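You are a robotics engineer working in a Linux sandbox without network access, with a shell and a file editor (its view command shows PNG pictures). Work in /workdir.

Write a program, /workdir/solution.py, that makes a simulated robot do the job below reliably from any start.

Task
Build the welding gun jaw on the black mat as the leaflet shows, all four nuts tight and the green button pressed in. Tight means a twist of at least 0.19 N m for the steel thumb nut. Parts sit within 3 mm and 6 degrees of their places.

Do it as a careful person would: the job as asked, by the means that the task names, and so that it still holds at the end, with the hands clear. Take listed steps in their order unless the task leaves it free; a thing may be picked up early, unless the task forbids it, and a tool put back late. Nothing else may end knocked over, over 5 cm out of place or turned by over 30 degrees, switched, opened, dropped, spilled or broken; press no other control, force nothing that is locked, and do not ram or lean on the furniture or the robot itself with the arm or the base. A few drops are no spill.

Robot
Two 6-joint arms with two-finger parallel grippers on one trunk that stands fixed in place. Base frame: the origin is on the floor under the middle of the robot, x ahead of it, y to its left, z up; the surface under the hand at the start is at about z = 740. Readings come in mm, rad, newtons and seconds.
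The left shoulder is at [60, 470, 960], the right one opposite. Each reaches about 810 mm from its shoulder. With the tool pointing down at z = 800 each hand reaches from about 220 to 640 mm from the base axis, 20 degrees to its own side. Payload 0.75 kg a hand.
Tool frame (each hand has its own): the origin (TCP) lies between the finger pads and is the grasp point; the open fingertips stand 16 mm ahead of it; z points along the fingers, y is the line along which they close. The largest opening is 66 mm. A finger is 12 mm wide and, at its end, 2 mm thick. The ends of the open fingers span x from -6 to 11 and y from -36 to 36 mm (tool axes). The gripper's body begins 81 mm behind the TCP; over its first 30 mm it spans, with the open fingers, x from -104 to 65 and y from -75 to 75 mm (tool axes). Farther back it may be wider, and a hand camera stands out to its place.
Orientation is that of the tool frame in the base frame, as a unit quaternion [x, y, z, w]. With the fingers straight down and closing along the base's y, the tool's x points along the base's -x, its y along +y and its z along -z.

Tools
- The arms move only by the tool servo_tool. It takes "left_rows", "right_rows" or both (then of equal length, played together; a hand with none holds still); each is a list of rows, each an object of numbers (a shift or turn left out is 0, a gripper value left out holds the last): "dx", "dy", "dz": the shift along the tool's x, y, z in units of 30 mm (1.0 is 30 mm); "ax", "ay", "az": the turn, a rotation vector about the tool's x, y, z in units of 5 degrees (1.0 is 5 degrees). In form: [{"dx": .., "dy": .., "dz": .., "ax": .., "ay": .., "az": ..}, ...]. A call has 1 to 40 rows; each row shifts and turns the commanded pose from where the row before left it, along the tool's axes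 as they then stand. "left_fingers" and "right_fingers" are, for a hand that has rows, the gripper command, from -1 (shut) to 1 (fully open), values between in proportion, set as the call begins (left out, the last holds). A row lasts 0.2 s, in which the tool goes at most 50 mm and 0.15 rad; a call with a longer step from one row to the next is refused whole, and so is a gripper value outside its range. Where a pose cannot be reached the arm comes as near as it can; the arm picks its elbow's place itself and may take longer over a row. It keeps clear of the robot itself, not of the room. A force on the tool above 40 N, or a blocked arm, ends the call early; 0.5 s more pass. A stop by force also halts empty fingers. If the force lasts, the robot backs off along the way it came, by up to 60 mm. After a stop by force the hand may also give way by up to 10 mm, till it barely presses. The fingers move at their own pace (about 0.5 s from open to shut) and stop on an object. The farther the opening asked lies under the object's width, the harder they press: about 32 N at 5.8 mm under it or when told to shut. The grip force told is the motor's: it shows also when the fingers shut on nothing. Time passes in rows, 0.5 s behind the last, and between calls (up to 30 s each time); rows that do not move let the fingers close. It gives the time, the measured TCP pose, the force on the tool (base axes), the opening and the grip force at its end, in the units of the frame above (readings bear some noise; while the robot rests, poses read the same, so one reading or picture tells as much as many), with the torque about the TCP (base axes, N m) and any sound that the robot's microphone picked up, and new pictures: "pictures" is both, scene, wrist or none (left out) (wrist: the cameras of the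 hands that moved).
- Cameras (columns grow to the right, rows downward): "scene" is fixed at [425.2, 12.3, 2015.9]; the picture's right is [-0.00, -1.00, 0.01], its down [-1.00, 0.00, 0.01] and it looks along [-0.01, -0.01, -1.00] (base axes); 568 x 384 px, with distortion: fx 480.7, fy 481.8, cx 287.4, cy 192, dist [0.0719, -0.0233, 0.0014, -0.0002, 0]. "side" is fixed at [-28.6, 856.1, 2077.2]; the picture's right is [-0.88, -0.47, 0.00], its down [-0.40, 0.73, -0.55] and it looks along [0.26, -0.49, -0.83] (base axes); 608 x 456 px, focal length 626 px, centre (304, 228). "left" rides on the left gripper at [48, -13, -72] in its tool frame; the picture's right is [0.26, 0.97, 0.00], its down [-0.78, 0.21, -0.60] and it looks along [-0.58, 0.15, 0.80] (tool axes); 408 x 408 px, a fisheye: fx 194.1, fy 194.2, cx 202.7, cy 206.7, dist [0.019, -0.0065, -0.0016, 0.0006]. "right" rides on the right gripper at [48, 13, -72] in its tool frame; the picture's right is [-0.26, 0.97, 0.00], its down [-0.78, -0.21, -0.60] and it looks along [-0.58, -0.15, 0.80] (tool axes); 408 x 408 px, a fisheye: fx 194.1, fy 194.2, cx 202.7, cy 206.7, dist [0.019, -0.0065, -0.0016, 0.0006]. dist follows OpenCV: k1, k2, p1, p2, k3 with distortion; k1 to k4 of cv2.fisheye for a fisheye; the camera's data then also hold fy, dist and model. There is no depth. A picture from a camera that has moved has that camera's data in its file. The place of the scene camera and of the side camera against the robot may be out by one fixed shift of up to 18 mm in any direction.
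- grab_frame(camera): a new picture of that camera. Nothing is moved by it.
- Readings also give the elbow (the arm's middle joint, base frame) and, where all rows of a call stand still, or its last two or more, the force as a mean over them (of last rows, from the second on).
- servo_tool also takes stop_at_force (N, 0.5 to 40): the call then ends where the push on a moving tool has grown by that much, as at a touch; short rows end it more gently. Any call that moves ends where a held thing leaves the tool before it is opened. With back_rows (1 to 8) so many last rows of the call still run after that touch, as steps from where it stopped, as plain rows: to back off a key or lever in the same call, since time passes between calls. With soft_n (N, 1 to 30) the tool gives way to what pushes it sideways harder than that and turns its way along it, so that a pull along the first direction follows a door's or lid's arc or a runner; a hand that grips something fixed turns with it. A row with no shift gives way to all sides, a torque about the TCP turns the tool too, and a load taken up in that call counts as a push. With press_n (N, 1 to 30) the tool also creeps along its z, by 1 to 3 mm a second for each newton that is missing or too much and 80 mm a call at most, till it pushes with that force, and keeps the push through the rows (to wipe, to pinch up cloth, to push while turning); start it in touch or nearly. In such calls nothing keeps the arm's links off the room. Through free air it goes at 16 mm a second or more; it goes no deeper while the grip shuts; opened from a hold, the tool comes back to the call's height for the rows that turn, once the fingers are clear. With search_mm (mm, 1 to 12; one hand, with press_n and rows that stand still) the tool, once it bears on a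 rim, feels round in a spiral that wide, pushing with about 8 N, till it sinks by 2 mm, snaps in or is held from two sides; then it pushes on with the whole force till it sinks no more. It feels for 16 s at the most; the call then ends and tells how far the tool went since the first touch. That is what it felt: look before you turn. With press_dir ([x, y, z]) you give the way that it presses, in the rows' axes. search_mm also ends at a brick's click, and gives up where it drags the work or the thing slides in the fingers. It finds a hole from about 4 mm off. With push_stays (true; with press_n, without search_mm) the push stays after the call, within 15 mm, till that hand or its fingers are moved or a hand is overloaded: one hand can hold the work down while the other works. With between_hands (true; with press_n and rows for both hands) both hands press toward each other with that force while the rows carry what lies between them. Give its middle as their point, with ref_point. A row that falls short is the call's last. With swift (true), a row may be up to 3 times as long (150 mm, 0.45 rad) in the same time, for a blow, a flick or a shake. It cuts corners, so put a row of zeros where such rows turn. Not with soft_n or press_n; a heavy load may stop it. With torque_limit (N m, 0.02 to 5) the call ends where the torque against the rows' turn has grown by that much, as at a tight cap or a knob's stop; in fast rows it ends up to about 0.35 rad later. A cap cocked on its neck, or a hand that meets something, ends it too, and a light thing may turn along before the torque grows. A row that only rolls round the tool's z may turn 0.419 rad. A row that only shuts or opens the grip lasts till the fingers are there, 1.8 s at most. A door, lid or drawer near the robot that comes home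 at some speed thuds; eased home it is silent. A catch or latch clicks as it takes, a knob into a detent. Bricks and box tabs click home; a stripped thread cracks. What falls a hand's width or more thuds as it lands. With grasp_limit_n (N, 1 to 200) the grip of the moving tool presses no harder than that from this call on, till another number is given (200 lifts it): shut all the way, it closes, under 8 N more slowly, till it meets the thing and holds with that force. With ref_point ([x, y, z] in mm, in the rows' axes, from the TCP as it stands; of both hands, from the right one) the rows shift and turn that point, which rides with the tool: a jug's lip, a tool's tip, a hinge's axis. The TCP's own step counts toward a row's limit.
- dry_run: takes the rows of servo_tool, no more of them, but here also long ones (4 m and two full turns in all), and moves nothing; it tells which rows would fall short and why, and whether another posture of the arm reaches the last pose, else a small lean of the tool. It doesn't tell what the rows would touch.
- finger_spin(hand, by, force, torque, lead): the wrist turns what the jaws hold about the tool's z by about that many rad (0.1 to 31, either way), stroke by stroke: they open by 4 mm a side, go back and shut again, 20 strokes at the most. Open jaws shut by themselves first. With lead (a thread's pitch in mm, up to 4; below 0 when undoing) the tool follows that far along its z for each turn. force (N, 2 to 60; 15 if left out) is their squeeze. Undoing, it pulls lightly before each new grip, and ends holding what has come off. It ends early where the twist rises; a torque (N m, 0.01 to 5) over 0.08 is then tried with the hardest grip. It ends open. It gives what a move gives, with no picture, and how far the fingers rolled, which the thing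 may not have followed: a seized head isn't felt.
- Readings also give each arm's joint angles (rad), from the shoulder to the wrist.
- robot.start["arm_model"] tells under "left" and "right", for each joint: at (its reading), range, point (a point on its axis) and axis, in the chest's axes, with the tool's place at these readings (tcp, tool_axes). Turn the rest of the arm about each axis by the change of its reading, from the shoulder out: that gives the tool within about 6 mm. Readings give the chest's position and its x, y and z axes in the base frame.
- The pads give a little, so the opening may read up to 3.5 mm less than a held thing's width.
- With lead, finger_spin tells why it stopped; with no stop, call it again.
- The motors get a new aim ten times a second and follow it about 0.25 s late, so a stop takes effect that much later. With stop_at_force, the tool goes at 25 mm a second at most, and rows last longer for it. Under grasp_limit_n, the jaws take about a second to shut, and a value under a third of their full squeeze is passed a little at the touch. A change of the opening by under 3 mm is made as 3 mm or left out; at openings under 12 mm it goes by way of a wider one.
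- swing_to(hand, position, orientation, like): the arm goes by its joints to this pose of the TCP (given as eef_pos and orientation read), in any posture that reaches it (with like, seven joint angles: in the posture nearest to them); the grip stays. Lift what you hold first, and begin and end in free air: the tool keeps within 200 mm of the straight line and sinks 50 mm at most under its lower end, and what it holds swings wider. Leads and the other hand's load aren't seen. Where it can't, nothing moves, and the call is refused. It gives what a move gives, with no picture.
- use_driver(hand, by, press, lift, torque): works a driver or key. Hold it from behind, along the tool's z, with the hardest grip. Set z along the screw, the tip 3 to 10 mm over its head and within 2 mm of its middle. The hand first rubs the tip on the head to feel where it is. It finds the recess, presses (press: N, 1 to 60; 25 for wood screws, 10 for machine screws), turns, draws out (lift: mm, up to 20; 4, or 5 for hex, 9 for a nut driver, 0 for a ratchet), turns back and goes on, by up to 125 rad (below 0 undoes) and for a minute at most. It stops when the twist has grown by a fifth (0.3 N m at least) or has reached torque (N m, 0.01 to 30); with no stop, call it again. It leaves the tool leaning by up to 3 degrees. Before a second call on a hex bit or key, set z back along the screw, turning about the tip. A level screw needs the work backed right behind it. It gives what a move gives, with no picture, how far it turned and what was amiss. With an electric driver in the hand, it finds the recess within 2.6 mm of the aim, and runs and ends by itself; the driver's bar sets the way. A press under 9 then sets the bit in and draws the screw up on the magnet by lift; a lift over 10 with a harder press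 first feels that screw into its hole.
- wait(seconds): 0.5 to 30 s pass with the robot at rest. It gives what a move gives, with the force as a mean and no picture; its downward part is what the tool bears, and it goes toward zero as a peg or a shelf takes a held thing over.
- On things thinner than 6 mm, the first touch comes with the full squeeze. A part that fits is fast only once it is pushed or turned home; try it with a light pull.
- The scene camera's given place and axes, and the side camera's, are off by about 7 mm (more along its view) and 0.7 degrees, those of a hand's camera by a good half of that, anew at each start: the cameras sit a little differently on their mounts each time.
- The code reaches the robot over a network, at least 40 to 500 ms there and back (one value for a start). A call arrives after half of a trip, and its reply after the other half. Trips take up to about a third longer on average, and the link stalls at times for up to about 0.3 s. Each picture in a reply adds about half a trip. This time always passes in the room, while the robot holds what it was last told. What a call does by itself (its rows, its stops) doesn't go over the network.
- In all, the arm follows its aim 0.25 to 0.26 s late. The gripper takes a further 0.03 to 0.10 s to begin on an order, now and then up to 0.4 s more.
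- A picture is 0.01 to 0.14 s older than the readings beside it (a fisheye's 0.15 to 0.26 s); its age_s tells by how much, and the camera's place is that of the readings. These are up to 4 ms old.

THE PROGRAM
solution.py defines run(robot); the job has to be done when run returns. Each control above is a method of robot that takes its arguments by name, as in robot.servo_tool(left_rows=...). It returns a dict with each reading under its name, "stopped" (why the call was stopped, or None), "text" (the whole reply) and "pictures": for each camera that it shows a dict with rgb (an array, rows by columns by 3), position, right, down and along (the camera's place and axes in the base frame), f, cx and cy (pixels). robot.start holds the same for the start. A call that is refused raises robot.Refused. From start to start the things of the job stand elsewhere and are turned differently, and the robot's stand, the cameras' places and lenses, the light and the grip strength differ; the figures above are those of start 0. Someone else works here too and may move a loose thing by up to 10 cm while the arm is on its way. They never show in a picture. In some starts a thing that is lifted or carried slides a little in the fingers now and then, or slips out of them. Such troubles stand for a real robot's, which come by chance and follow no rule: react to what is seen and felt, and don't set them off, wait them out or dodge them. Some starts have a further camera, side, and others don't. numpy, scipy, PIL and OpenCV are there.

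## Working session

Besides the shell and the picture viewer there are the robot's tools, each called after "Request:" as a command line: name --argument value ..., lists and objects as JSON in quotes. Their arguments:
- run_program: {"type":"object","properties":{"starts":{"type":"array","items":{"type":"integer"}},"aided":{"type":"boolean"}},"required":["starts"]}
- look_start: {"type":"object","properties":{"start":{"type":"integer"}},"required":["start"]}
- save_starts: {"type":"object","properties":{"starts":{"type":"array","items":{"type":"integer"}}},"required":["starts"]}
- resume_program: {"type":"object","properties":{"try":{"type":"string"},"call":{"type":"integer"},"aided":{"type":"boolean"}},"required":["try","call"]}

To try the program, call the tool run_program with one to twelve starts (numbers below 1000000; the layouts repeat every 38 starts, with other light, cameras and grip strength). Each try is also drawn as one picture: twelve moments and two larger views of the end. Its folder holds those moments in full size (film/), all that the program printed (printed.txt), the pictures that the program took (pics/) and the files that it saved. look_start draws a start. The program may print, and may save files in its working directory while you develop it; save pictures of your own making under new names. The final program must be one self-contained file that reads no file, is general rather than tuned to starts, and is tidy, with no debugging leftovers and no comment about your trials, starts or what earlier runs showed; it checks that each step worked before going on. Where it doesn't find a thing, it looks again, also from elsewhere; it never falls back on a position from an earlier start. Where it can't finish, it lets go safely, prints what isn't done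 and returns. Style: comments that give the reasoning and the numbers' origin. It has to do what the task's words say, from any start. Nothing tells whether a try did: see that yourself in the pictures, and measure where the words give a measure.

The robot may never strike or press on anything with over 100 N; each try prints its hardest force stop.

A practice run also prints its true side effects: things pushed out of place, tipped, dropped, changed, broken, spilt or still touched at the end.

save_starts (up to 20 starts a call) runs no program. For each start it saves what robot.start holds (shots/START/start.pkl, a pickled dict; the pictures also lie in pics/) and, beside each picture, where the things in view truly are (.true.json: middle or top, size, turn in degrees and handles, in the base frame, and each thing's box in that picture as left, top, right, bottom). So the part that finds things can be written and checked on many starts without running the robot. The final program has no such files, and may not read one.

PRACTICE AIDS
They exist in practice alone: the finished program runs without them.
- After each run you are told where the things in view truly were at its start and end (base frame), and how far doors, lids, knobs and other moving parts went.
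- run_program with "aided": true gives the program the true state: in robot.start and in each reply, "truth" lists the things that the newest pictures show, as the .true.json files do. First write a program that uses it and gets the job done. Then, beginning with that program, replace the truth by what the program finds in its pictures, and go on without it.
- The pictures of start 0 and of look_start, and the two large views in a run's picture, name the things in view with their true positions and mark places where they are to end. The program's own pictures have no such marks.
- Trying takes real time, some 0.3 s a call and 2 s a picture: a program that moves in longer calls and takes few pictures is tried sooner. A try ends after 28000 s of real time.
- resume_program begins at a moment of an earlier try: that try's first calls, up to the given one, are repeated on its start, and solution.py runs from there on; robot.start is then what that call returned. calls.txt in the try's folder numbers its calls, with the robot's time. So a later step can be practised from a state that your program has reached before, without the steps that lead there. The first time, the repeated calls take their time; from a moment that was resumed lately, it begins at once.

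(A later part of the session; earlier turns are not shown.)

```bash
cd /workdir; cat src/d_belief.py src/e_arm.py
```

```text
# ----------------------------------------------------------------------------------------------
# What is known: one Kalman filter over the arms' errors, the cameras' mounts and all things' poses
# ----------------------------------------------------------------------------------------------
def spread(mm, degrees):
    """Covariance of a pose from standard deviations (one number or three each)."""
    return np.diag(np.r_[np.broadcast_to(mm, 3), np.broadcast_to(degrees, 3) * DEG] ** 2)


def carry(lever):
    """Takes a small shift and turn at one point of a body to the point lever away."""
    M = np.eye(6)
    M[:3, 3:] = -cross_matrix(lever)
    return M


def both(R):
    return np.kron(np.eye(2), R)


class Frame:
    """An uncertain pose, given in a parent frame or in the base frame."""

    def __init__(self, belief, T, covariance, parent=None):
        self.belief, self.local, self.parent = belief, T, parent
        belief.add(self, covariance)

    @property
    def T(self):
        return self.local if self.parent is None else self.parent.T @ self.local

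    def absorb(self, step):
        self.local = nudged(self.local, step)

    def slopes(self):
        """Shift and turn of this frame in the base frame for a step in the filter's state."""
        if self.parent is None:
            J = np.zeros((6, len(self.belief.P)))
            J[:, self.slot] = np.eye(6)
            return J
        outer = self.parent.T
        J = carry(outer[:3, :3] @ self.local[:3, 3]) @ self.parent.slopes()
        J[:, self.slot] += both(outer[:3, :3])
        return J

    def slopes_against(self, other):
        return self.slopes() - carry(self.T[:3, 3] - other.T[:3, 3]) @ other.slopes()

    def hang_on(self, parent):
        """From now on this frame moves with parent (None: it stays where it is)."""
        T = self.T
        J = self.slopes() if parent is None else both(parent.T[:3, :3].T) @ self.slopes_against(parent)
        self.belief.replace(self, J)
        self.local, self.parent = T if parent is None else inverse(parent.T) @ T, parent

    def loosen(self, covariance):
        self.belief.P[self.slot, self.slot] += covariance

    def reset(self, T, covariance, parent=None):
        self.belief.replace(self, np.zeros((6, len(self.belief.P))))
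        self.local, self.parent = T, parent
        self.loosen(covariance)


class Thing(Frame):
    def __init__(self, belief, kind, T, covariance, parent=None):
        super().__init__(belief, T, covariance, parent)
        self.kind, self.shape = kind, kind.shape
        self.sure = True  # its pose is good enough to steady a picture by
        self.doubtful = False  # it may be a chance likeness
        self.built = False

    @property
    def middle(self):
        return apply(self.T, self.shape.middle)

    @property
    def cloud(self):
        return apply(self.T, self.shape.cloud)

    def wobble(self, mm, degrees):
        """A covariance for this thing; a turned part's spin about its own axis never shows, so it gets none."""
        keep = np.eye(6)
        if self.kind.profile:
            keep[3:, 3:] -= np.outer(self.local[:3, 2], self.local[:3, 2])
        return keep @ spread(mm, degrees) @ keep


class Belief:
    def __init__(self):
        self.P = np.zeros((0, 0))
        self.members = []
        self.random = np.random.default_rng(0)

    def add(self, member, covariance):
        n = len(self.P)
        member.slot, member.prior = slice(n, n + len(covariance)), covariance
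        self.P = np.pad(self.P, (0, len(covariance)))
        self.P[member.slot, member.slot] = covariance
        self.members.append(member)

    def remove(self, member):
        self.members.remove(member)
        keep = np.delete(np.arange(len(self.P)), member.slot)
        self.P, n = self.P[np.ix_(keep, keep)], 0
        for other in self.members:
            size = other.slot.stop - other.slot.start
            other.slot, n = slice(n, n + size), n + size

    def replace(self, member, J):
        """The member's error becomes J times the present state's."""
        rows = J @ self.P
        rows[:, member.slot] = rows @ J.T
        self.P[member.slot], self.P[:, member.slot] = rows, rows.T

    def absorb(self, step):
        for member in self.members:
            member.absorb(step[member.slot])

    def observe(self, J, miss, sigma):
        """A direct measurement: J times the state's error equals miss, give or take sigma."""
        PJ = self.P @ J.T
        gain = np.linalg.solve(J @ PJ + np.diag(np.broadcast_to(sigma, len(J)) ** 2), PJ.T).T
        self.P -= gain @ PJ.T
        self.absorb(gain @ miss)

    def snapshot(self, frame):
        """A new frame that keeps frame's present pose, and still gains from all that is learned later."""
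        copy = Frame(self, np.eye(4), np.zeros((6, 6)), frame)
        copy.hang_on(None)
        return copy


class Match:
    """Fits the lines of some things to the edges in some pictures; keep() then teaches the filter.

    sightings: (view, thing, lines) triples. The unknowns are the shift and turn of each thing
    against each view, with the covariance that the filter gives them.
    """
    FLOOR = spread(0.12, 0.12)  # what lens and model errors leave open, however many edges agree

    def __init__(self, belief, sightings):
        self.belief, self.sightings = belief, sightings
        self.A = np.vstack([thing.slopes_against(view.frame) for view, thing, _ in sightings])
        self.C = self.A @ belief.P @ self.A.T
        self.steps = np.zeros(len(self.A))
        self.lay()

    def lay(self):
        """Projects the lines as the present steps have them."""
        self.laid = []
        for (view, thing, lines), step in zip(self.sightings, self.steps.reshape(-1, 6)):
            R, origin = rot(step[3:]), thing.T[:3, 3]
            arms = (lines["points"] - origin) @ R.T
            at, normals, g = view.across(origin + step[:3] + arms, lines["tangents"] @ R.T)
            # Points closer than 3 px see the same pixels; inner edges are fainter than outlines.
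            weights = np.minimum(1, norm(g)) * np.where(lines["outline"], 1, 0.7)
            self.laid.append((view, at, normals, np.c_[g, np.cross(arms, g)], weights))

    def search(self, width=1.0):
        """Random search through all that the covariance allows, narrowing round the best draws."""
        values, vectors = np.linalg.eigh(self.C * width ** 2)
        L = vectors * np.sqrt(np.maximum(values, 0))
        G = np.vstack([J @ L[6 * k:6 * k + 6] for k, (*_, J, _) in enumerate(self.laid)])
        _, sizes, basis = np.linalg.svd(G / np.sqrt(len(G)), full_matrices=False)
        basis = basis[sizes > 0.25][:12]
        if not len(basis) or norm(sizes) < 0.7:
            return
        G, reach = G @ basis.T, int(np.clip(3 * norm(sizes) + 3, 6, 36))
        pick = self.belief.random.permutation(len(G))[:500]
        offsets, clarity, weights = (np.concatenate(c)[pick] for c in zip(*(
            (*view.edges_near(at, normals, reach, 7), w) for view, at, normals, _, w in self.laid)))
        G, grid = G[pick].astype(np.float32), np.arange(-2 * reach, 2 * reach + 1, dtype=np.float32) / 2
        elite = np.zeros((1, len(basis)))
        blurs = np.geomspace(np.clip(norm(sizes) / 3, 1, 3), 0.8, 5)
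        for blur, count, jitter in zip(blurs, (2500, 900, 700, 500, 400), (1, 0.3, 0.15, 0.08, 0.04)):
            merit = (clarity[..., None] * np.exp(-0.5 * ((offsets[..., None] - grid) / blur) ** 2)).max(1)
            merit = (merit - merit.mean(1, keepdims=True)) * weights[:, None]
            draws = elite[np.arange(count) % len(elite)] + self.belief.random.normal(size=(count, len(basis))) * np.minimum(
                1, jitter * sizes[0] / sizes[:len(basis)]) ** 0.5 * jitter ** 0.5
            draws[:len(elite)] = elite
            cells = np.clip(np.rint(2 * draws.astype(np.float32) @ G.T).astype(np.int32) + 2 * reach, 0, 4 * reach)
            scores = merit[np.arange(len(G)), cells].sum(1) - 0.6 * (draws ** 2).sum(1)
            elite = draws[np.argsort(-scores)[:int(4 + 16 * jitter)]]
        self.steps = L @ basis.T @ elite[0]
        self.lay()

    def refine(self, blurs=(1.6, 1.2, 0.8, 0.6)):
        """Gauss-Newton steps on the nearest clear edges, those far off counting less and less."""
        size = len(self.C)
        for blur in blurs:
            self.H, self.b, self.support = np.zeros((size, size)), np.zeros(size), []
            for k, (view, at, normals, J, weights) in enumerate(self.laid):
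                offsets, clarity = view.edges_near(at, normals, 4, 3)
                best = (clarity * np.exp(-0.125 * (offsets / blur) ** 2)).argmax(1)[:, None]
                miss, clarity = (np.take_along_axis(a, best, 1)[:, 0] for a in (offsets, clarity))
                w = weights * clarity / (1 + (miss / blur) ** 2) ** 2 / 0.6 ** 2
                cell = slice(6 * k, 6 * k + 6)
                H, b = J.T @ (J * w[:, None]), J.T @ (w * (miss + J @ self.steps[cell]))
                soften = np.linalg.inv(np.eye(6) + H @ self.FLOOR)
                self.H[cell, cell], self.b[cell] = soften @ H, soften @ b
                self.support.append((weights @ (clarity * (abs(miss) < 1.2)), weights.sum()))
            self.pull = np.linalg.solve(np.eye(size) + self.H @ self.C, self.b)
            self.steps = self.C @ self.pull
            self.lay()
        return self

    def share(self, thing=None):
        """The share of the lines (of one thing) that have a clear edge on them."""
        found, total = np.sum([s for s, (_, t, _) in zip(self.support, self.sightings) if thing in (None, t)], 0)
        return found / (total + 1e-9)

    def surprise(self):
        """How many standard deviations the fit lies from what was believed."""
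        return np.sqrt(max(self.pull @ self.steps, 0))

    def keep(self):
        PA = self.belief.P @ self.A.T
        P = self.belief.P - PA @ np.linalg.solve(np.eye(len(self.C)) + self.H @ self.C, self.H) @ PA.T
        self.belief.P = (P + P.T) / 2
        self.belief.absorb(PA @ self.pull)
        for view, thing, _ in self.sightings:
            view.used.add(thing)


# ----------------------------------------------------------------------------------------------
# The arms. Link lengths and ranges are those of robot.start["arm_model"].
# ----------------------------------------------------------------------------------------------
ELBOW = np.array([59.55, 0, 300])
UPPER_ARM, KINK, FOREARM, HAND = norm(ELBOW), np.arctan2(ELBOW[0], ELBOW[2]), 300.0, 199.8
# A little inside the ranges, and away from a straight elbow or wrist, where rows fall short.
LOWEST = np.array([-170, -95, 11.2 + 19, -120, 14, -168]) * DEG
HIGHEST = np.array([170, 66, 165, 120, 121, 168]) * DEG
OPEN = 66.0
DOWN = np.diag([-1.0, 1, -1])


class Trouble(Exception):
    """A step has not worked; whoever catches this looks again."""


def quaternion_to_matrix(q):
    q = unit(q) * np.sign(q[3] or 1)
    return rot(unit(q[:3]) * 2 * np.arctan2(norm(q[:3]), q[3]))


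def matrix_to_quaternion(R):
    v = rotvec(R)
    return [*(unit(v) * np.sin(norm(v) / 2)), np.cos(norm(v) / 2)]


class Tool(Frame):
    """Where a tool truly is, given its joint readings.

    The readings miss the truth by six joint offsets, four joints' sag under gravity and a shifted,
    tilted shoulder mount. What these leave (about 1 mm) is this frame's own error, which holds
    nearby and fades as the arm moves on.
    """
    LOCAL = spread(0.9, 0.22)

    class Errors:
        def __init__(self, belief):
            self.values = np.zeros(16)
            belief.add(self, np.diag(np.r_[np.array([1.8, 1.8, 1.8, 2.5, 2, 2, 0.5, 0.5, 0.5, 0.5]) * DEG, 3, 3, 3, [0.4 * DEG] * 3] ** 2))

        def absorb(self, step):
            self.values += step

    def __init__(self, belief, shoulder, q):
        super().__init__(belief, None, self.LOCAL)
        self.shoulder, self.q, self.rest, self.errors = shoulder, q, np.zeros(6), self.Errors(belief)
        self.payload = 0.0  # kg between the fingers
        self.absorb(np.zeros(6))

    def chain(self, q):
        """The pose that joint angles q give a flawless arm, and each joint's place and axis."""
        waist = rot(Z * q[0])
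        upper = waist @ rot(Y * q[1])
        lower = upper @ rot(Y * q[2])
        rolled = lower @ rot(Z * q[3])
        R = rolled @ rot(Y * q[4]) @ rot(Z * q[5])
        elbow = self.shoulder + upper @ ELBOW
        wrist = elbow + FOREARM * lower[:, 2]
        return (pose(wrist + HAND * R[:, 2], R), np.array([self.shoulder, self.shoulder, elbow, wrist, wrist, wrist]),
                np.array([Z, waist[:, 1], upper[:, 1], lower[:, 2], rolled[:, 1], R[:, 2]]))

    def solve(self, T):
        """The flawless arm's joint angles for one or many poses, elbow up (straight if out of reach)."""
        x, y, z = np.moveaxis(T[..., :3, 3] - HAND * T[..., :3, 2] - self.shoulder, -1, 0)
        bend = np.arccos(np.clip((x * x + y * y + z * z - UPPER_ARM ** 2 - FOREARM ** 2) / (2 * UPPER_ARM * FOREARM), -1, 1))
        waist = np.arctan2(y, x)
        pitch = np.arctan2(np.hypot(x, y), z) - np.arctan2(FOREARM * np.sin(bend), UPPER_ARM + FOREARM * np.cos(bend)) + bend
        side = np.stack([-np.sin(waist), np.cos(waist), 0 * waist], -1)
        ahead = np.stack([np.cos(waist) * np.sin(pitch), np.sin(waist) * np.sin(pitch), np.cos(pitch)], -1)
        M = np.stack([np.cross(side, ahead), side, ahead], -2) @ T[..., :3, :3]
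        return np.stack([waist, pitch - bend - KINK, bend + KINK, np.arctan2(M[..., 1, 2], M[..., 0, 2]),
                         np.arccos(np.clip(M[..., 2, 2], -1, 1)), np.arctan2(M[..., 2, 1], -M[..., 2, 0])], -1)

    def loads(self, q, links=1.0):
        """Gravity's torque (N m) on each joint, from the payload and about 0.8, 0.8 and 1 kg in the three links."""
        T, places, axes = self.chain(q)
        centres = np.array([(places[1] + places[2]) / 2, (places[2] + places[3]) / 2, (places[3] + T[:3, 3]) / 2, T[:3, 3]])
        masses = np.c_[links * np.array([[0, 0, 0], [0.8, 0.8, 1], [0, 0.8, 1], [0, 0, 1], [0, 0, 1], [0, 0, 0]]), np.full(6, self.payload)]
        moments = masses @ centres - masses.sum(1, keepdims=True) * places
        return 9.8e-3 * (moments[:, 0] * axes[:, 1] - moments[:, 1] * axes[:, 0])

    def bent(self, q):
        return self.errors.values[:6] + np.r_[0, self.errors.values[6:10], 0] * self.loads(q)

    def mount(self):
        return nudged(pose(self.shoulder), self.errors.values[10:]) @ pose(-self.shoulder)

    def truly(self, q):
        return nudged(self.mount() @ self.chain(q + self.bent(q))[0], self.rest)

    def readings_for(self, T):
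        """The joint readings at which the tool is truly at T."""
        q = self.solve(inverse(self.mount()) @ nudged(T, -self.rest))
        return q - self.bent(q)

    def slack(self, T):
        """How far (rad) the joints stay inside their working ranges at one or many poses; below 0 is out of reach."""
        q = self.solve(inverse(self.mount()) @ T)
        read = q - self.bent(self.q)
        return np.minimum(np.minimum(read - LOWEST, HIGHEST - read).min(-1), q[..., 2] - LOWEST[2])

    def absorb(self, step):
        self.rest = self.rest + step
        self.known = None

    @property
    def T(self):
        if self.known is None:
            self.known = self.truly(self.q)
        return self.known

    def slopes(self):
        J = super().slopes()
        T, places, axes = self.chain(self.q + self.bent(self.q))
        joints = np.c_[np.cross(axes, T[:3, 3] - places), axes].T
        J[:, self.errors.slot] = np.c_[joints, (joints * self.loads(self.q))[:, 1:5], carry(T[:3, 3] - self.shoulder)]
        return J

    def moved_to(self, q):
        way = norm(q - self.q)
        if way > 1e-4:
            stays = np.exp(-way / (30 * DEG))
            J = np.zeros((6, len(self.belief.P)))
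            J[:, self.slot] = stays * np.eye(6)
            self.belief.replace(self, J)
            # The second term is the encoders' step of 0.088 degrees.
            self.loosen((1 - stays ** 2) * self.LOCAL + spread(0.2, 0.04))
            self.q, self.rest, self.known = q, stays * self.rest, None


class Arm:
    """Moves one hand to true poses, allowing for the joints' friction."""

    def __init__(self, robot, belief, side):
        self.robot, self.side = robot, side
        self.sign = 1 if side == "left" else -1
        start = robot.start
        self.tool = Tool(belief, np.array([60.0, 470 * self.sign, 960]), self.angles(start))
        told = pose(start[side + "_eef_pos"], quaternion_to_matrix(start[side + "_orientation"]))
        self.lens_box = inverse(told) @ View(start["pictures"][side]).told
        self.camera = Frame(belief, self.lens_box, spread((3.2, 2.5, 3.8), 0.35), self.tool)
        self.wood, self.calibrated = None, False  # the bench's colour in this camera; whether its mount is known
        self.aim = None  # the commanded pose, while it is known
        self.learned, self.droop = np.zeros((2, 6)), np.zeros(6)
        self.lean = np.zeros(6)  # which way each joint was last drawn
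        self.held, self.held_width = None, 0.0
        self.read(start)

    def angles(self, reply):
        q = np.array(reply[self.side + "_joint angles"])[[0, 1, 3, 4, 5, 6]]
        return q * [-self.sign, 1, 1, -self.sign, 1, -self.sign]

    def read(self, reply):
        self.reply = reply
        self.tool.moved_to(self.angles(reply))
        self.width = reply[self.side + "_width"]
        self.force = np.array(reply.get(self.side + "_mean force") or reply[self.side + "_force"])
        if reply.get("stopped"):
            self.aim = None
        return reply

    @property
    def T(self):
        return self.tool.T

    @property
    def q(self):
        return self.tool.q

    def radial(self, place):
        """The level direction from the shoulder to a place."""
        return unit((place - self.tool.shoulder) * (1, 1, 0))

    def within_reach(self, T):
        """T, drawn towards the shoulder as far as the elbow needs it."""
        for _ in range(60):
            if self.tool.solve(inverse(self.tool.mount()) @ T)[2] > LOWEST[2]:
                break
            T = shifted(T, -3 * self.radial(T[:3, 3] - HAND * T[:3, 2]))
        return T

    def by_wrist(self, T, point):
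        """The small motion (up or down, and a turn about point) after which T needs only the wrist's joints to move.

        They have far less friction than the shoulder and the elbow.
        """
        present, wanted = (U[:3, 3] - HAND * U[:3, 2] - point for U in (self.T, T))
        rise = (present[2] - np.sqrt(wanted @ wanted - present[:2] @ present[:2])) * Z
        return pose(point + rise, turn_onto(wanted, present - rise)) @ pose(-point)

    def pieces(self, opening):
        """The gripper's shapes with their poses in the tool frame."""
        return [(FINGERS[s], pose((0, s * opening / 2, 0))) for s in (1, -1)] + [(BODY, np.eye(4)), (LENS_BOX, self.lens_box)]

    def play(self, q):
        """Reading minus command of each joint while its angle rises (row 0) or falls (row 1).

        Friction holds a joint anywhere between the two, and grows with the load that it lifts.
        """
        load = self.tool.loads(q)
        rising = [-0.12, 0.22, -0.1, -0.13, -0.12, -0.2]
        falling = [0.18, 0.55 + 0.24 * load[1], 0.8, 0.13, 0.25, 0.2]
        # The motors allow for the links' weight, but not for the payload's.
        yielding = self.tool.loads(q, 0) * (0, 0.2, 0.4, 0.6, 0.6, 0)
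        return (np.array([rising, falling]) + yielding) * DEG + self.learned + self.droop

    def command_for(self, q, before):
        """The commanded joint angles that draw the joints from before to q.

        A joint that hardly has to move keeps its side of the play, since crossing it jolts the arm.
        """
        rising, falling = self.play(q)
        self.lean = np.clip(self.lean + (q - before) / (0.05 * DEG), -1, 1)
        return q - (rising + falling) / 2 - self.lean * (rising - falling) / 2

    def learn(self, q, before):
        """After a free move from before towards q: mends the play of the joints that have moved, or should have."""
        miss = np.clip(self.q - q, -0.8 * DEG, 0.8 * DEG) * (abs(self.lean) == 1) * (np.maximum(abs(self.q - before), abs(q - before)) > 0.15 * DEG)
        self.learned[(self.lean < 0).astype(int), range(6)] += 0.2 * miss
        self.droop += 0.3 * miss

    def rows(self, aims, pace):
        """Rows that take the command through these poses, at most pace mm or pace / 300 rad each."""
        rows = []
        for aim in aims:
            step = gap(self.aim, aim)
            count = int(max(norm(step[:3]) / pace, norm(step[3:]) / min(pace / 300, 0.14))) + 1
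            for _ in range(count):
                R = self.aim[:3, :3]
                rows.append(dict(zip(("dx", "dy", "dz", "ax", "ay", "az"), map(float, np.r_[step[:3] / 30 @ R, step[3:] / (5 * DEG) @ R] / count))))
                self.aim = nudged(self.aim, step / count)
        return rows

    @property
    def emptied(self):
        """Whether what the fingers held has got out of them."""
        return self.held is not None and self.width < self.held_width - 3.5

    def order(self, control, **arguments):
        try:
            return self.read(control(**arguments))
        except self.robot.Refused as refusal:
            self.aim = None
            raise Trouble(f"the {self.side} arm refused: {refusal}")

    def servo(self, rows, opening=None, **options):
        if opening is not None:
            options[self.side + "_fingers"] = float(np.clip(2 * opening / OPEN - 1, -1, 1))
        return self.order(self.robot.servo_tool, **{self.side + "_rows": rows}, **options)

    def push(self, force):
        """Presses straight down for two seconds, which leaves the command unknown."""
        self.aim = None
        return self.servo([{}] * 10, press_n=force, press_dir=list(map(float, -self.T[2, :3])))

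    def swing(self, q):
        """Goes to joint readings q by an absolute order, which also makes the command known again."""
        q = self.command_for(q, self.q)
        aim = self.tool.chain(q)[0]
        like = np.insert(q * [-self.sign, 1, 1, -self.sign, 1, -self.sign], 2, 0)
        self.aim = aim
        self.order(self.robot.swing_to, hand=self.side, position=list(map(float, aim[:3, 3])),
                   orientation=list(map(float, matrix_to_quaternion(aim[:3, :3]))), like=list(map(float, like)))
        if self.aim is None:
            raise Trouble(f"the {self.side} hand was stopped: {self.reply['stopped']}")

    def follow(self, path, pace=45, picture=False, free=True, **options):
        """Follows a path of joint readings; free says that nothing will touch the hand on the way."""
        if self.aim is None:  # after a stop the command is unknown by as much as the joints' play
            self.lean = np.zeros(6)
            self.swing(self.q)
        start = self.q
        rows = self.rows([self.tool.chain(self.command_for(q, before))[0] for q, before in zip(path, [start] + list(path))], pace)
        rows += [{}] * (2 if picture else 1)  # a fisheye's picture is up to 0.26 s old
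        while rows:
            call, rows = rows[:40], rows[40:]
            reply = self.servo(call, pictures="wrist" if picture and not rows else "none", **options)
            if reply["stopped"] and "torque_limit" in options and "torque" in reply["stopped"]:
                break
            if reply["stopped"]:
                raise Trouble(f"the {self.side} hand was stopped: {reply['stopped']}")
        if self.emptied:
            raise Trouble(f"the {self.held.kind.name} has slipped out")
        if free and len(path):
            self.learn(path[-1], start)
        return reply

    def line(self, *poses, step=20.0):
        """Joint readings along straight ways through these true poses, at most step mm apart."""
        path = []
        for T, U in zip((self.T,) + poses, poses):
            way = gap(T, U)
            count = int(max(norm(way[:3]) / step, norm(way[3:]) / max(step / 200, 0.05))) + 1
            path += [self.tool.readings_for(self.within_reach(nudged(T, way * (k + 1) / count))) for k in range(count)]
        return path
```

```bash
cd /workdir; cat src/f_eyes.py src/h_planner.py
```

```text
# ----------------------------------------------------------------------------------------------
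# Following known things in the hand cameras' pictures
# ----------------------------------------------------------------------------------------------
RESTING = spread((0, 0, 0.3), (0.15, 0.15, 0))  # what is open about the height and lean of a thing on a level top
FINGER_KINDS = {side: Kind("finger", shape.pieces) for side, shape in FINGERS.items()}


class Scene(Belief):
    def __init__(self):
        super().__init__()
        self.things, self.views = [], []

    def put(self, kind, T, covariance, parent=None):
        self.things.append(Thing(self, kind, T, covariance, parent))
        return self.things[-1]

    def forget(self, thing):
        self.things.remove(thing)
        self.remove(thing)

    def all(self, *kinds):
        return [thing for thing in self.things if thing.kind in kinds]

    def one(self, kind):
        return next(iter(self.all(kind)), None)

    def take(self, arm, picture):
        """Makes a view of a picture from this arm's camera at its present pose."""
        view = View(picture)
        view.arm, view.q, view.width, view.frame = arm, arm.q, arm.width, self.snapshot(arm.camera)
        self.screen(view)
        self.views.append(view)
        return view

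    def screen(self, view):
        back = inverse(view.arm.camera.local)
        view.screens = [(shape, back @ T, 0.8) for shape, T in view.arm.pieces(view.width)[:3]]

    def drop_views(self):
        """Pictures hold only until something is moved."""
        while self.views:
            self.remove(self.views.pop().frame)

    def sightings(self, view, things, farthest=430, least=6):
        """(view, thing, lines) for those of things that show enough in a view."""
        things = [t for t in things if norm(t.middle - view.eye) < farthest + t.shape.radius]
        tables = [view.lines_of(t.shape, t.T) for t in things]
        tables = [some(lines, norm(lines["points"] - view.eye) < farthest) for lines in tables]
        if not tables:
            return []
        others = [(t.shape, t.T) for t in self.things if t.kind is not MAT]
        seen = view.sees(np.vstack([lines["points"] for lines in tables]), others)
        parts = np.split(seen, np.cumsum([len(lines["points"]) for lines in tables])[:-1])
        return [(view, t, some(lines, ok)) for t, lines, ok in zip(things, tables, parts) if ok.sum() >= least]

    def fit(self, views, things, width=1.0, **limits):
        """The best match of things to views, or None if none of them shows."""
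        sightings = [s for view in views for s in self.sightings(view, [t for t in things if t not in view.used], **limits)]
        if not sightings:
            return None
        match = Match(self, sightings)
        match.search(width)
        return match.refine()

    def calibrate(self, views):
        """Finds a camera's true place on its hand from the fingers' outlines in its pictures."""
        arm = views[0].arm
        for attempt in range(3):
            fingers, sightings = [], []
            for view in views:
                view.screens = []
                pair = [Thing(self, FINGER_KINDS[s], inverse(arm.camera.local) @ pose((0, s * view.width / 2, 0)), np.zeros((6, 6)), view.frame)
                        for s in (1, -1)]
                for finger in pair:
                    # The finger is exactly known on the tool, so against the camera it has the mount's error.
                    against = arm.tool.slopes_against(arm.camera)
                    lever = arm.tool.T[:3, :3] @ (arm.camera.local @ finger.local)[:3, 3]
                    self.replace(finger, both(arm.camera.T[:3, :3].T) @ carry(lever) @ against)
                    lines = view.lines_of(finger.shape, finger.T)
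                    axes = (view.T @ inverse(arm.camera.local))[:3, :3]
                    outward, height = lines["outward"] @ axes, apply(inverse(finger.T), lines["points"])[:, 2]
                    # Only the blade's and the knuckle's outlines stand against the bench.
                    clear = lines["outline"] & ((lines["piece"] == 0) & (height > -30) | (lines["piece"] == 1) & (outward[:, [0, 2]] > 0).all(1))
                    clear[clear] = view.sees(lines["points"][clear], [(f.shape, f.T) for f in pair])
                    sightings.append((view, finger, some(lines, clear)))
                fingers += pair
            match = Match(self, sightings)
            match.search(1.0 + 0.2 * attempt)
            good = match.refine((2.5, 2, 1.5, 1, 0.8, 0.6)).share() > 0.62
            if good:
                match.keep()
                arm.camera.prior = self.P[arm.camera.slot, arm.camera.slot].copy()
            for finger in fingers:
                self.remove(finger)
            for view in views:
                self.screen(view)
                view.used -= set(fingers)
            if good:
                return match.share()
        return 0

    def steady(self, view, leave_out=()):
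        """Corrects a view's pose (and with it the arm's) by the things that are known for sure."""
        things = [t for t in self.things if t.sure and t not in leave_out]
        for width in (1.0, 1.6):
            match = self.fit([view], things, width)
            if match is None:
                return False
            # A thing that has been moved, or is mostly hidden by something unknown, has to stay out of it.
            agreeing = [s for s in match.sightings if match.share(s[1]) > 0.35]
            if match.share() > 0.4 and agreeing:
                if len(agreeing) < len(match.sightings):
                    steps = [step for step, s in zip(match.steps.reshape(-1, 6), match.sightings) if match.share(s[1]) > 0.35]
                    match = Match(self, agreeing)
                    match.steps = np.concatenate(steps)
                    match.lay()
                    match.refine((0.8, 0.6))
                match.keep()
                return match
        return False


# ----------------------------------------------------------------------------------------------
# Planning: where the gripper has room, how to hold a part, and how to get it from here to there
# ----------------------------------------------------------------------------------------------
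def draw_heights(heights, corner, shape, T):
    """Raises a map of 1 mm cells to the upper side of a shape."""
    for piece in shape.pieces:
        if piece.planes is not None:
            cloud = apply(T, np.vstack([piece.skin[:, :3], piece.creases[:, :3], getattr(piece, "corners", piece.skin[:, :3])]))
            low, high = (np.clip(np.rint(end[:2] - corner).astype(int) + pad, 0, heights.shape) for end, pad in ((cloud.min(0), -5), (cloud.max(0), 6)))
            x, y = np.ogrid[low[0]:high[0], low[1]:high[1]]
            top, bottom = np.inf, -np.inf
            for plane in piece.planes:
                n = T[:3, :3] @ plane[:3]
                level = (plane[3] + n @ T[:3, 3] - n[0] * (x + corner[0]) - n[1] * (y + corner[1])) / (n[2] if abs(n[2]) > 1e-4 else 1e-4)
                top, bottom = (np.minimum(top, level), bottom) if n[2] > -1e-4 else (top, np.maximum(bottom, level))
            cells = heights[low[0]:high[0], low[1]:high[1]]
            np.maximum(cells, np.where(top > bottom, top, 0), out=cells)


class Ground:
    """The height of everything on the bench. Hands come and go straight up and down, so this is all that they can meet."""
    CORNER, SIZE = np.array([100.0, -750]), (850, 1550)

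    def __init__(self, things):
        self.heights = np.full(self.SIZE, TABLE, np.float32)
        for shape, T in [(PLATFORM, np.eye(4))] + [(thing.shape, thing.T) for thing in things]:
            draw_heights(self.heights, self.CORNER, shape, T)
        self.grown = {0: self.heights}

    @classmethod
    def cells(cls, points):
        return np.clip(np.rint(points[:, :2] - cls.CORNER).astype(np.int32), 0, np.int32(cls.SIZE) - 1)

    def under(self, points, margin):
        """The greatest height within margin (mm) of each point."""
        if margin not in self.grown:
            self.grown[margin] = cv2.dilate(self.heights, cv2.getStructuringElement(cv2.MORPH_ELLIPSE if margin < 9 else cv2.MORPH_RECT, (2 * margin + 1,) * 2))
        return self.grown[margin][tuple(self.cells(points).T)]

    def wants(self, arm, T, openings):
        """The gripper's points at T, and how much higher each would have to be to clear the ground."""
        blade = FINGERS[1].cloud[FINGERS[1].cloud[:, 2] > -25]
        blades = apply(T, np.vstack([(blade + Y * opening / 2) * (1, side, 1) for opening in openings for side in (1, -1)]))
        rest = np.vstack([apply(U, shape.cloud) for shape, U in arm.pieces(max(openings))])
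        rest = apply(T, rest[rest[:, 2] <= -25])
        # The blades are placed by sight to a millimetre or two; the rest of the gripper is known less well.
        return np.vstack([blades, rest]), np.r_[self.under(blades, 2) + 0.8 - blades[:, 2], self.under(rest, 7) + 5 - rest[:, 2]]

    def rise(self, arm, T):
        """How much higher than T the hand, with what it holds, has to be to travel safely."""
        points = [apply(U, shape.cloud[::3]) for shape, U in arm.pieces(OPEN) + arm.pieces(OPEN / 3)[:2]]
        points += [apply(arm.held.local, arm.held.shape.cloud[::2])] if arm.held else []
        points = apply(T, np.vstack(points))
        return (self.under(points, 13) + 18 - points[:, 2]).max()

    def route(self, arm, T):
        """Joint readings that take the hand up, across by its joints, and down to T."""
        lifts = np.maximum([self.rise(arm, U) for U in (arm.T, T)], 0.0)
        for _ in range(12):
            ends = [arm.within_reach(shifted(U, Z * lift)) for U, lift in zip((arm.T, T), lifts)]
            first, last = (arm.tool.readings_for(end) for end in ends)
            shares = np.linspace(0, 1, int((abs(last - first) * (2, 2, 2, 1, 1, 1)).max() / 0.125) + 2)
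            across = first + shares[:, None] * (last - first)
            wanted = max(self.rise(arm, arm.tool.truly(q)) for q in across)
            if wanted < 3:
                down = [arm.tool.readings_for(arm.within_reach(shifted(T, Z * lift))) for lift in np.linspace(lifts[1], 0, int(lifts[1] / 25) + 2)]
                return arm.line(ends[0], step=25) + list(across[1:]) + down[1:]
            heights = np.array([end[2, 3] for end in ends])
            lifts += np.maximum(heights.min() + min(wanted, 40) + 3 - heights, 0)
        raise Trouble("no way is clear for the hand")


def grips_of(kind):
    """Every way to hold a kind of thing: the tool's pose in the thing's frame, the width, and a cost."""
    pinches = kind.grips
    if kind.profile:
        z0, z1, width = max(kind.profile, key=lambda step: step[2])
        pinches = [((0, 0, z), width, Y, 0.06 * rank) for rank, z in enumerate((z1 - 8, (z0 + z1) / 2) if z1 - z0 > 15 else ((z0 + z1) / 2,))]
    sides = [R for R in kind.rests if not kind.profile and abs(R[0, 0]) > 0.99]  # the cylinder may lie on any of its four
    found = []
    for (point, width, across, cost), R in itertools.product(pinches, sides or [np.eye(3)]):
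        for lean in np.arange(-180, 180, 7.5) if kind.profile else np.arange(-52.5, 53, 7.5):
            for turn in (0,) if kind.profile else (0, np.pi):
                for depth in (9, 6.5, 4, 2, 0.7):  # how far the fingertips reach past the point
                    T = pose(point, R.T @ turn_onto(Y, across) @ rot(Y * lean * DEG) @ DOWN @ rot(Z * turn)) @ pose((-PAD_X, 0, depth - TIP_Z))
                    hand = np.vstack([FINGERS[s].cloud[::2] + s * Y * (width / 2 + 2) for s in (1, -1)])
                    if kind.profile or not kind.shape.sunk(apply(T, hand), -1.2).any():
                        found.append((T, width, cost + 0.25 * (1 - depth / 9) ** 2 + 0.2 * (depth < 1)))
    return dict(zip(("T", "width", "cost"), map(np.array, zip(*found))))


def look_alikes(kind, T):
    """The poses in which a thing takes up the same room as at T, including any flipped over."""
    if not kind.profile:
        return np.array([T, T @ flat_pose(0, 0, 0, np.pi)] if kind.two_faced else [T])
    axis = T[:3, 2]
    if abs(axis[2]) < 0.95:  # a lying part is taken with the fingers level, or nearly
        side = unit(np.cross(Z, axis))
        T, turns = pose(T[:3, 3], np.c_[np.cross(side, axis), side, axis]), np.add.outer((0, 180), (0, 12, -12, 24, -24)).ravel()
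    else:
        turns = range(0, 360, 15)
    flips = [np.eye(4), pose(Z * kind.height, rot(Y * np.pi))][:1 + kind.two_faced]
    return np.array([T @ flip @ flat_pose(0, 0, 0, turn * DEG) for flip in flips for turn in turns])


class Stop:
    """One pose of a part on its way, with the cost of each grip there.

    lift: how far the part has to move straight up or down here. drop: how far above it may be let go.
    fussy: the part is to be fitted here, which wants a firm grip and an upright tool.
    """

    def __init__(self, kind, T, lift=30, drop=0, fussy=False, cost=0.0):
        self.T, self.poses, self.lift, self.drop, self.fussy, self.cost = T, look_alikes(kind, T), lift, drop, fussy, cost

    def rate(self, arms, grips, grace=0):
        """Costs by arm, grip and look-alike, from the joints' ranges alone; grace (mm and degrees) eases the limits."""
        self.arms, self.grips, self.grace, self.checked = arms, grips, grace, {}
        self.tools = self.poses @ grips["T"][:, None]
        lifted = self.tools + np.outer(np.r_[Z * self.lift, 0], (0, 0, 0, 1))
        lean = np.arccos(np.clip(-self.tools[..., 2, 2], -1, 1))
        costs = []
        for arm in arms:
            slack = np.minimum(arm.tool.slack(self.tools), arm.tool.slack(lifted))
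            cost = self.cost + (1.5 if self.fussy else 0.25) * (lean / (45 * DEG)) ** 2 + 0.3 * np.exp(-np.maximum(slack, 0) / (7 * DEG))
            cost += 0.02 * abs(arm.tool.solve(self.tools)[..., 5])
            cost[self.fussy & (grips["cost"] >= 1)] = np.inf
            costs.append(np.where((slack > (1.5 - grace) * DEG) & (lean < (56 + 2 * grace) * DEG), cost, np.inf))
        self.costs = np.array(costs)
        self.best = self.costs.min(-1)

    def check(self, a, g, judge):
        """Finds the best look-alike for which arm a with grip g truly has room."""
        if (a, g) in self.checked:
            return False
        best = (np.inf, None)
        for k in np.argsort(self.costs[a, g]):
            if self.costs[a, g, k] >= best[0]:
                break
            extra, choice = judge(self.arms[a], self.tools[g, k], self.grips["width"][g], self.drop + self.grace)
            if self.costs[a, g, k] + extra < best[0]:
                best = (self.costs[a, g, k] + extra, dict(choice, tool=self.tools[g, k], part=self.poses[k]))
        self.best[a, g], self.checked[a, g] = best
        return True


class Planner:
    """Plans for one part in the scene as it now is."""
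    GRIPS = {}

    def __init__(self, scene, arms, thing):
        self.scene, self.arms, self.thing, self.kind = scene, arms, thing, thing.kind
        others = [other for other in scene.things if other is not thing]
        self.loose = [other for other in others if other.kind in SMALL and not other.built]
        self.ground, self.fixed = Ground(others), Ground([other for other in others if other not in self.loose])

    @classmethod
    def grips(cls, kind):
        if kind not in cls.GRIPS:
            cls.GRIPS[kind] = grips_of(kind)
        return cls.GRIPS[kind]

    def judge(self, arm, T, width, drop):
        """The cost of the gripper's surroundings at T, with the opening, the rise and the small parts to clear away first."""
        best = (np.inf, {})
        for cost, opening in ((0, min(width + 16, OPEN)), (0.15, width + 7)):
            if self.fixed.wants(arm, T, (width, opening))[1].max() <= drop:
                points, wanted = self.ground.wants(arm, T, (width, opening))
                hits = points[wanted > drop, :2]
                blockers = {min(self.loose, key=lambda other: norm(other.middle[:2] - hit) - other.shape.radius) for hit in hits[::1 + len(hits) // 8]}
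                rise = float(np.clip(wanted.max(), 0, drop))
                cost += 1.5 * len(blockers) + 0.025 * rise
                if cost < best[0]:
                    best = (cost, dict(opening=opening, rise=rise, blockers=blockers))
                if best[0] < 0.15:
                    break
        return best

    def riders(self, T):
        """The loose small parts that are on, in or under the way of this part at pose T."""
        heights = np.zeros(Ground.SIZE, np.float32)
        draw_heights(heights, Ground.CORNER, self.kind.shape, T)
        cloud = apply(T, self.kind.shape.cloud)
        found = []
        for other in self.loose:
            covered = heights[tuple(Ground.cells(other.cloud).T)] > 0
            beneath = cloud[norm(cloud[:, :2] - other.middle[:2]) < other.shape.radius + 3, 2].min(initial=np.inf)
            if covered.mean() > 0.1 and other.cloud[:, 2].max() > beneath - 2:
                found.append(other)
        return found

    def spots(self, near):
        """Stops on bare wood not far from near: for each way to lie, the best for each arm and for a change of arms."""
        kind, free = self.kind, np.zeros(Ground.SIZE, np.uint8)
        cv2.fillConvexPoly(free, np.rint(self.scene.bench[:, 1::-1] - Ground.CORNER[::-1]).astype(np.int32), 1)
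        free &= self.ground.heights < TABLE + 0.5
        for place in self.scene.unknown:
            cv2.circle(free, tuple(map(int, place[1::-1] - Ground.CORNER[::-1])), 12, 0, -1)
        room = cv2.distanceTransform(free, cv2.DIST_L2, 5)
        cells = np.argwhere(room[::10, ::10] > 26) * 10
        places = cells + Ground.CORNER
        reach = np.array([norm(places - arm.tool.shoulder[:2]) for arm in self.arms])
        awkward = np.maximum(reach - 540, 0) + 2 * np.maximum(340 - reach, 0) + np.maximum(290 - places[:, 0], 0)
        roomy = np.minimum(room[tuple(cells.T)], 75) - 0.08 * norm(places - near[:2])
        stops = []
        for R in kind.rests[:1] if kind is CYLINDER else kind.rests:
            upright = kind.profile and abs(R[2, 2]) > 0.99
            for yaw in (0,) if upright else np.arange(0, 180 if kind.two_faced else 360, 22.5) * DEG:
                T = kind.resting(rot(Z * yaw) @ R, 0, 0, TABLE)
                T = shifted(T, -apply(T, kind.grips[0][0] if kind.grips else kind.shape.middle) * (1, 1, 0))
                outline = apply(T, kind.shape.cloud[::1 + len(kind.shape.cloud) // 120])[:, :2]
                clear = room[tuple(Ground.cells((places[:, None] + outline).reshape(-1, 2)).T)].reshape(len(places), -1).min(1)
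                worth = np.where(clear > 12, roomy + np.minimum(clear, 30), -np.inf)
                for best in {np.argmax(worth - cost) for cost in (*awkward, awkward.max(0))}:
                    if clear[best] > 12:
                        stops.append(Stop(kind, shifted(T, np.r_[places[best], 0]), cost=0.002 * (105 - worth[best])))
        return stops

    def plan(self, goals, between=(), grips=None, arms=None, grace=0):
        """The first leg (arm, grip, start, end, cost of all legs) of the cheapest way to one of goals, or None.

        Only the stops on the way that looks cheapest are checked for room, until one holds.
        """
        held, arms, grips = grips is not None, arms or self.arms, grips or self.grips(self.kind)
        stops = [Stop(self.kind, self.thing.T)] + list(goals) + list(between)
        for stop in stops:
            stop.rate(arms, grips, grace)
        if held:
            stops[0].best[:], stops[0].checked = 0, dict.fromkeys(np.ndindex(stops[0].best.shape), {})
        while True:
            table = np.array([stop.best.ravel() for stop in stops])
            spent, ways = np.r_[0, np.full(len(stops) - 1, np.inf)], [[] for _ in stops]
            for _ in range(4):
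                sources = (spent[:, None] + table).argmin(0)
                totals = (spent[:, None] + table).min(0) + np.tile(grips["cost"], len(arms)) + 1 + table
                better = [(k, totals[k].argmin()) for k in range(1, len(stops)) if totals[k].min() < spent[k] - 1e-9]
                for k, total, way in [(k, totals[k, c], ways[sources[c]] + [(sources[c], k, *divmod(c, len(grips["cost"])))]) for k, c in better]:
                    spent[k], ways[k] = total, way
            goal = 1 + spent[1:1 + len(goals)].argmin() if goals else 0
            if not ways[goal]:
                return None
            if not any(stops[k].check(a, g, self.judge) for *ends, a, g in ways[goal] for k in ends):
                _, end, a, g = ways[goal][0]
                return {"arm": arms[a], "width": grips["width"][g], "seen at": stops[0].T, "start": stops[0].checked[a, g],
                        "stop": stops[end], "end": stops[end].checked[a, g], "cost": spent[goal]}
```

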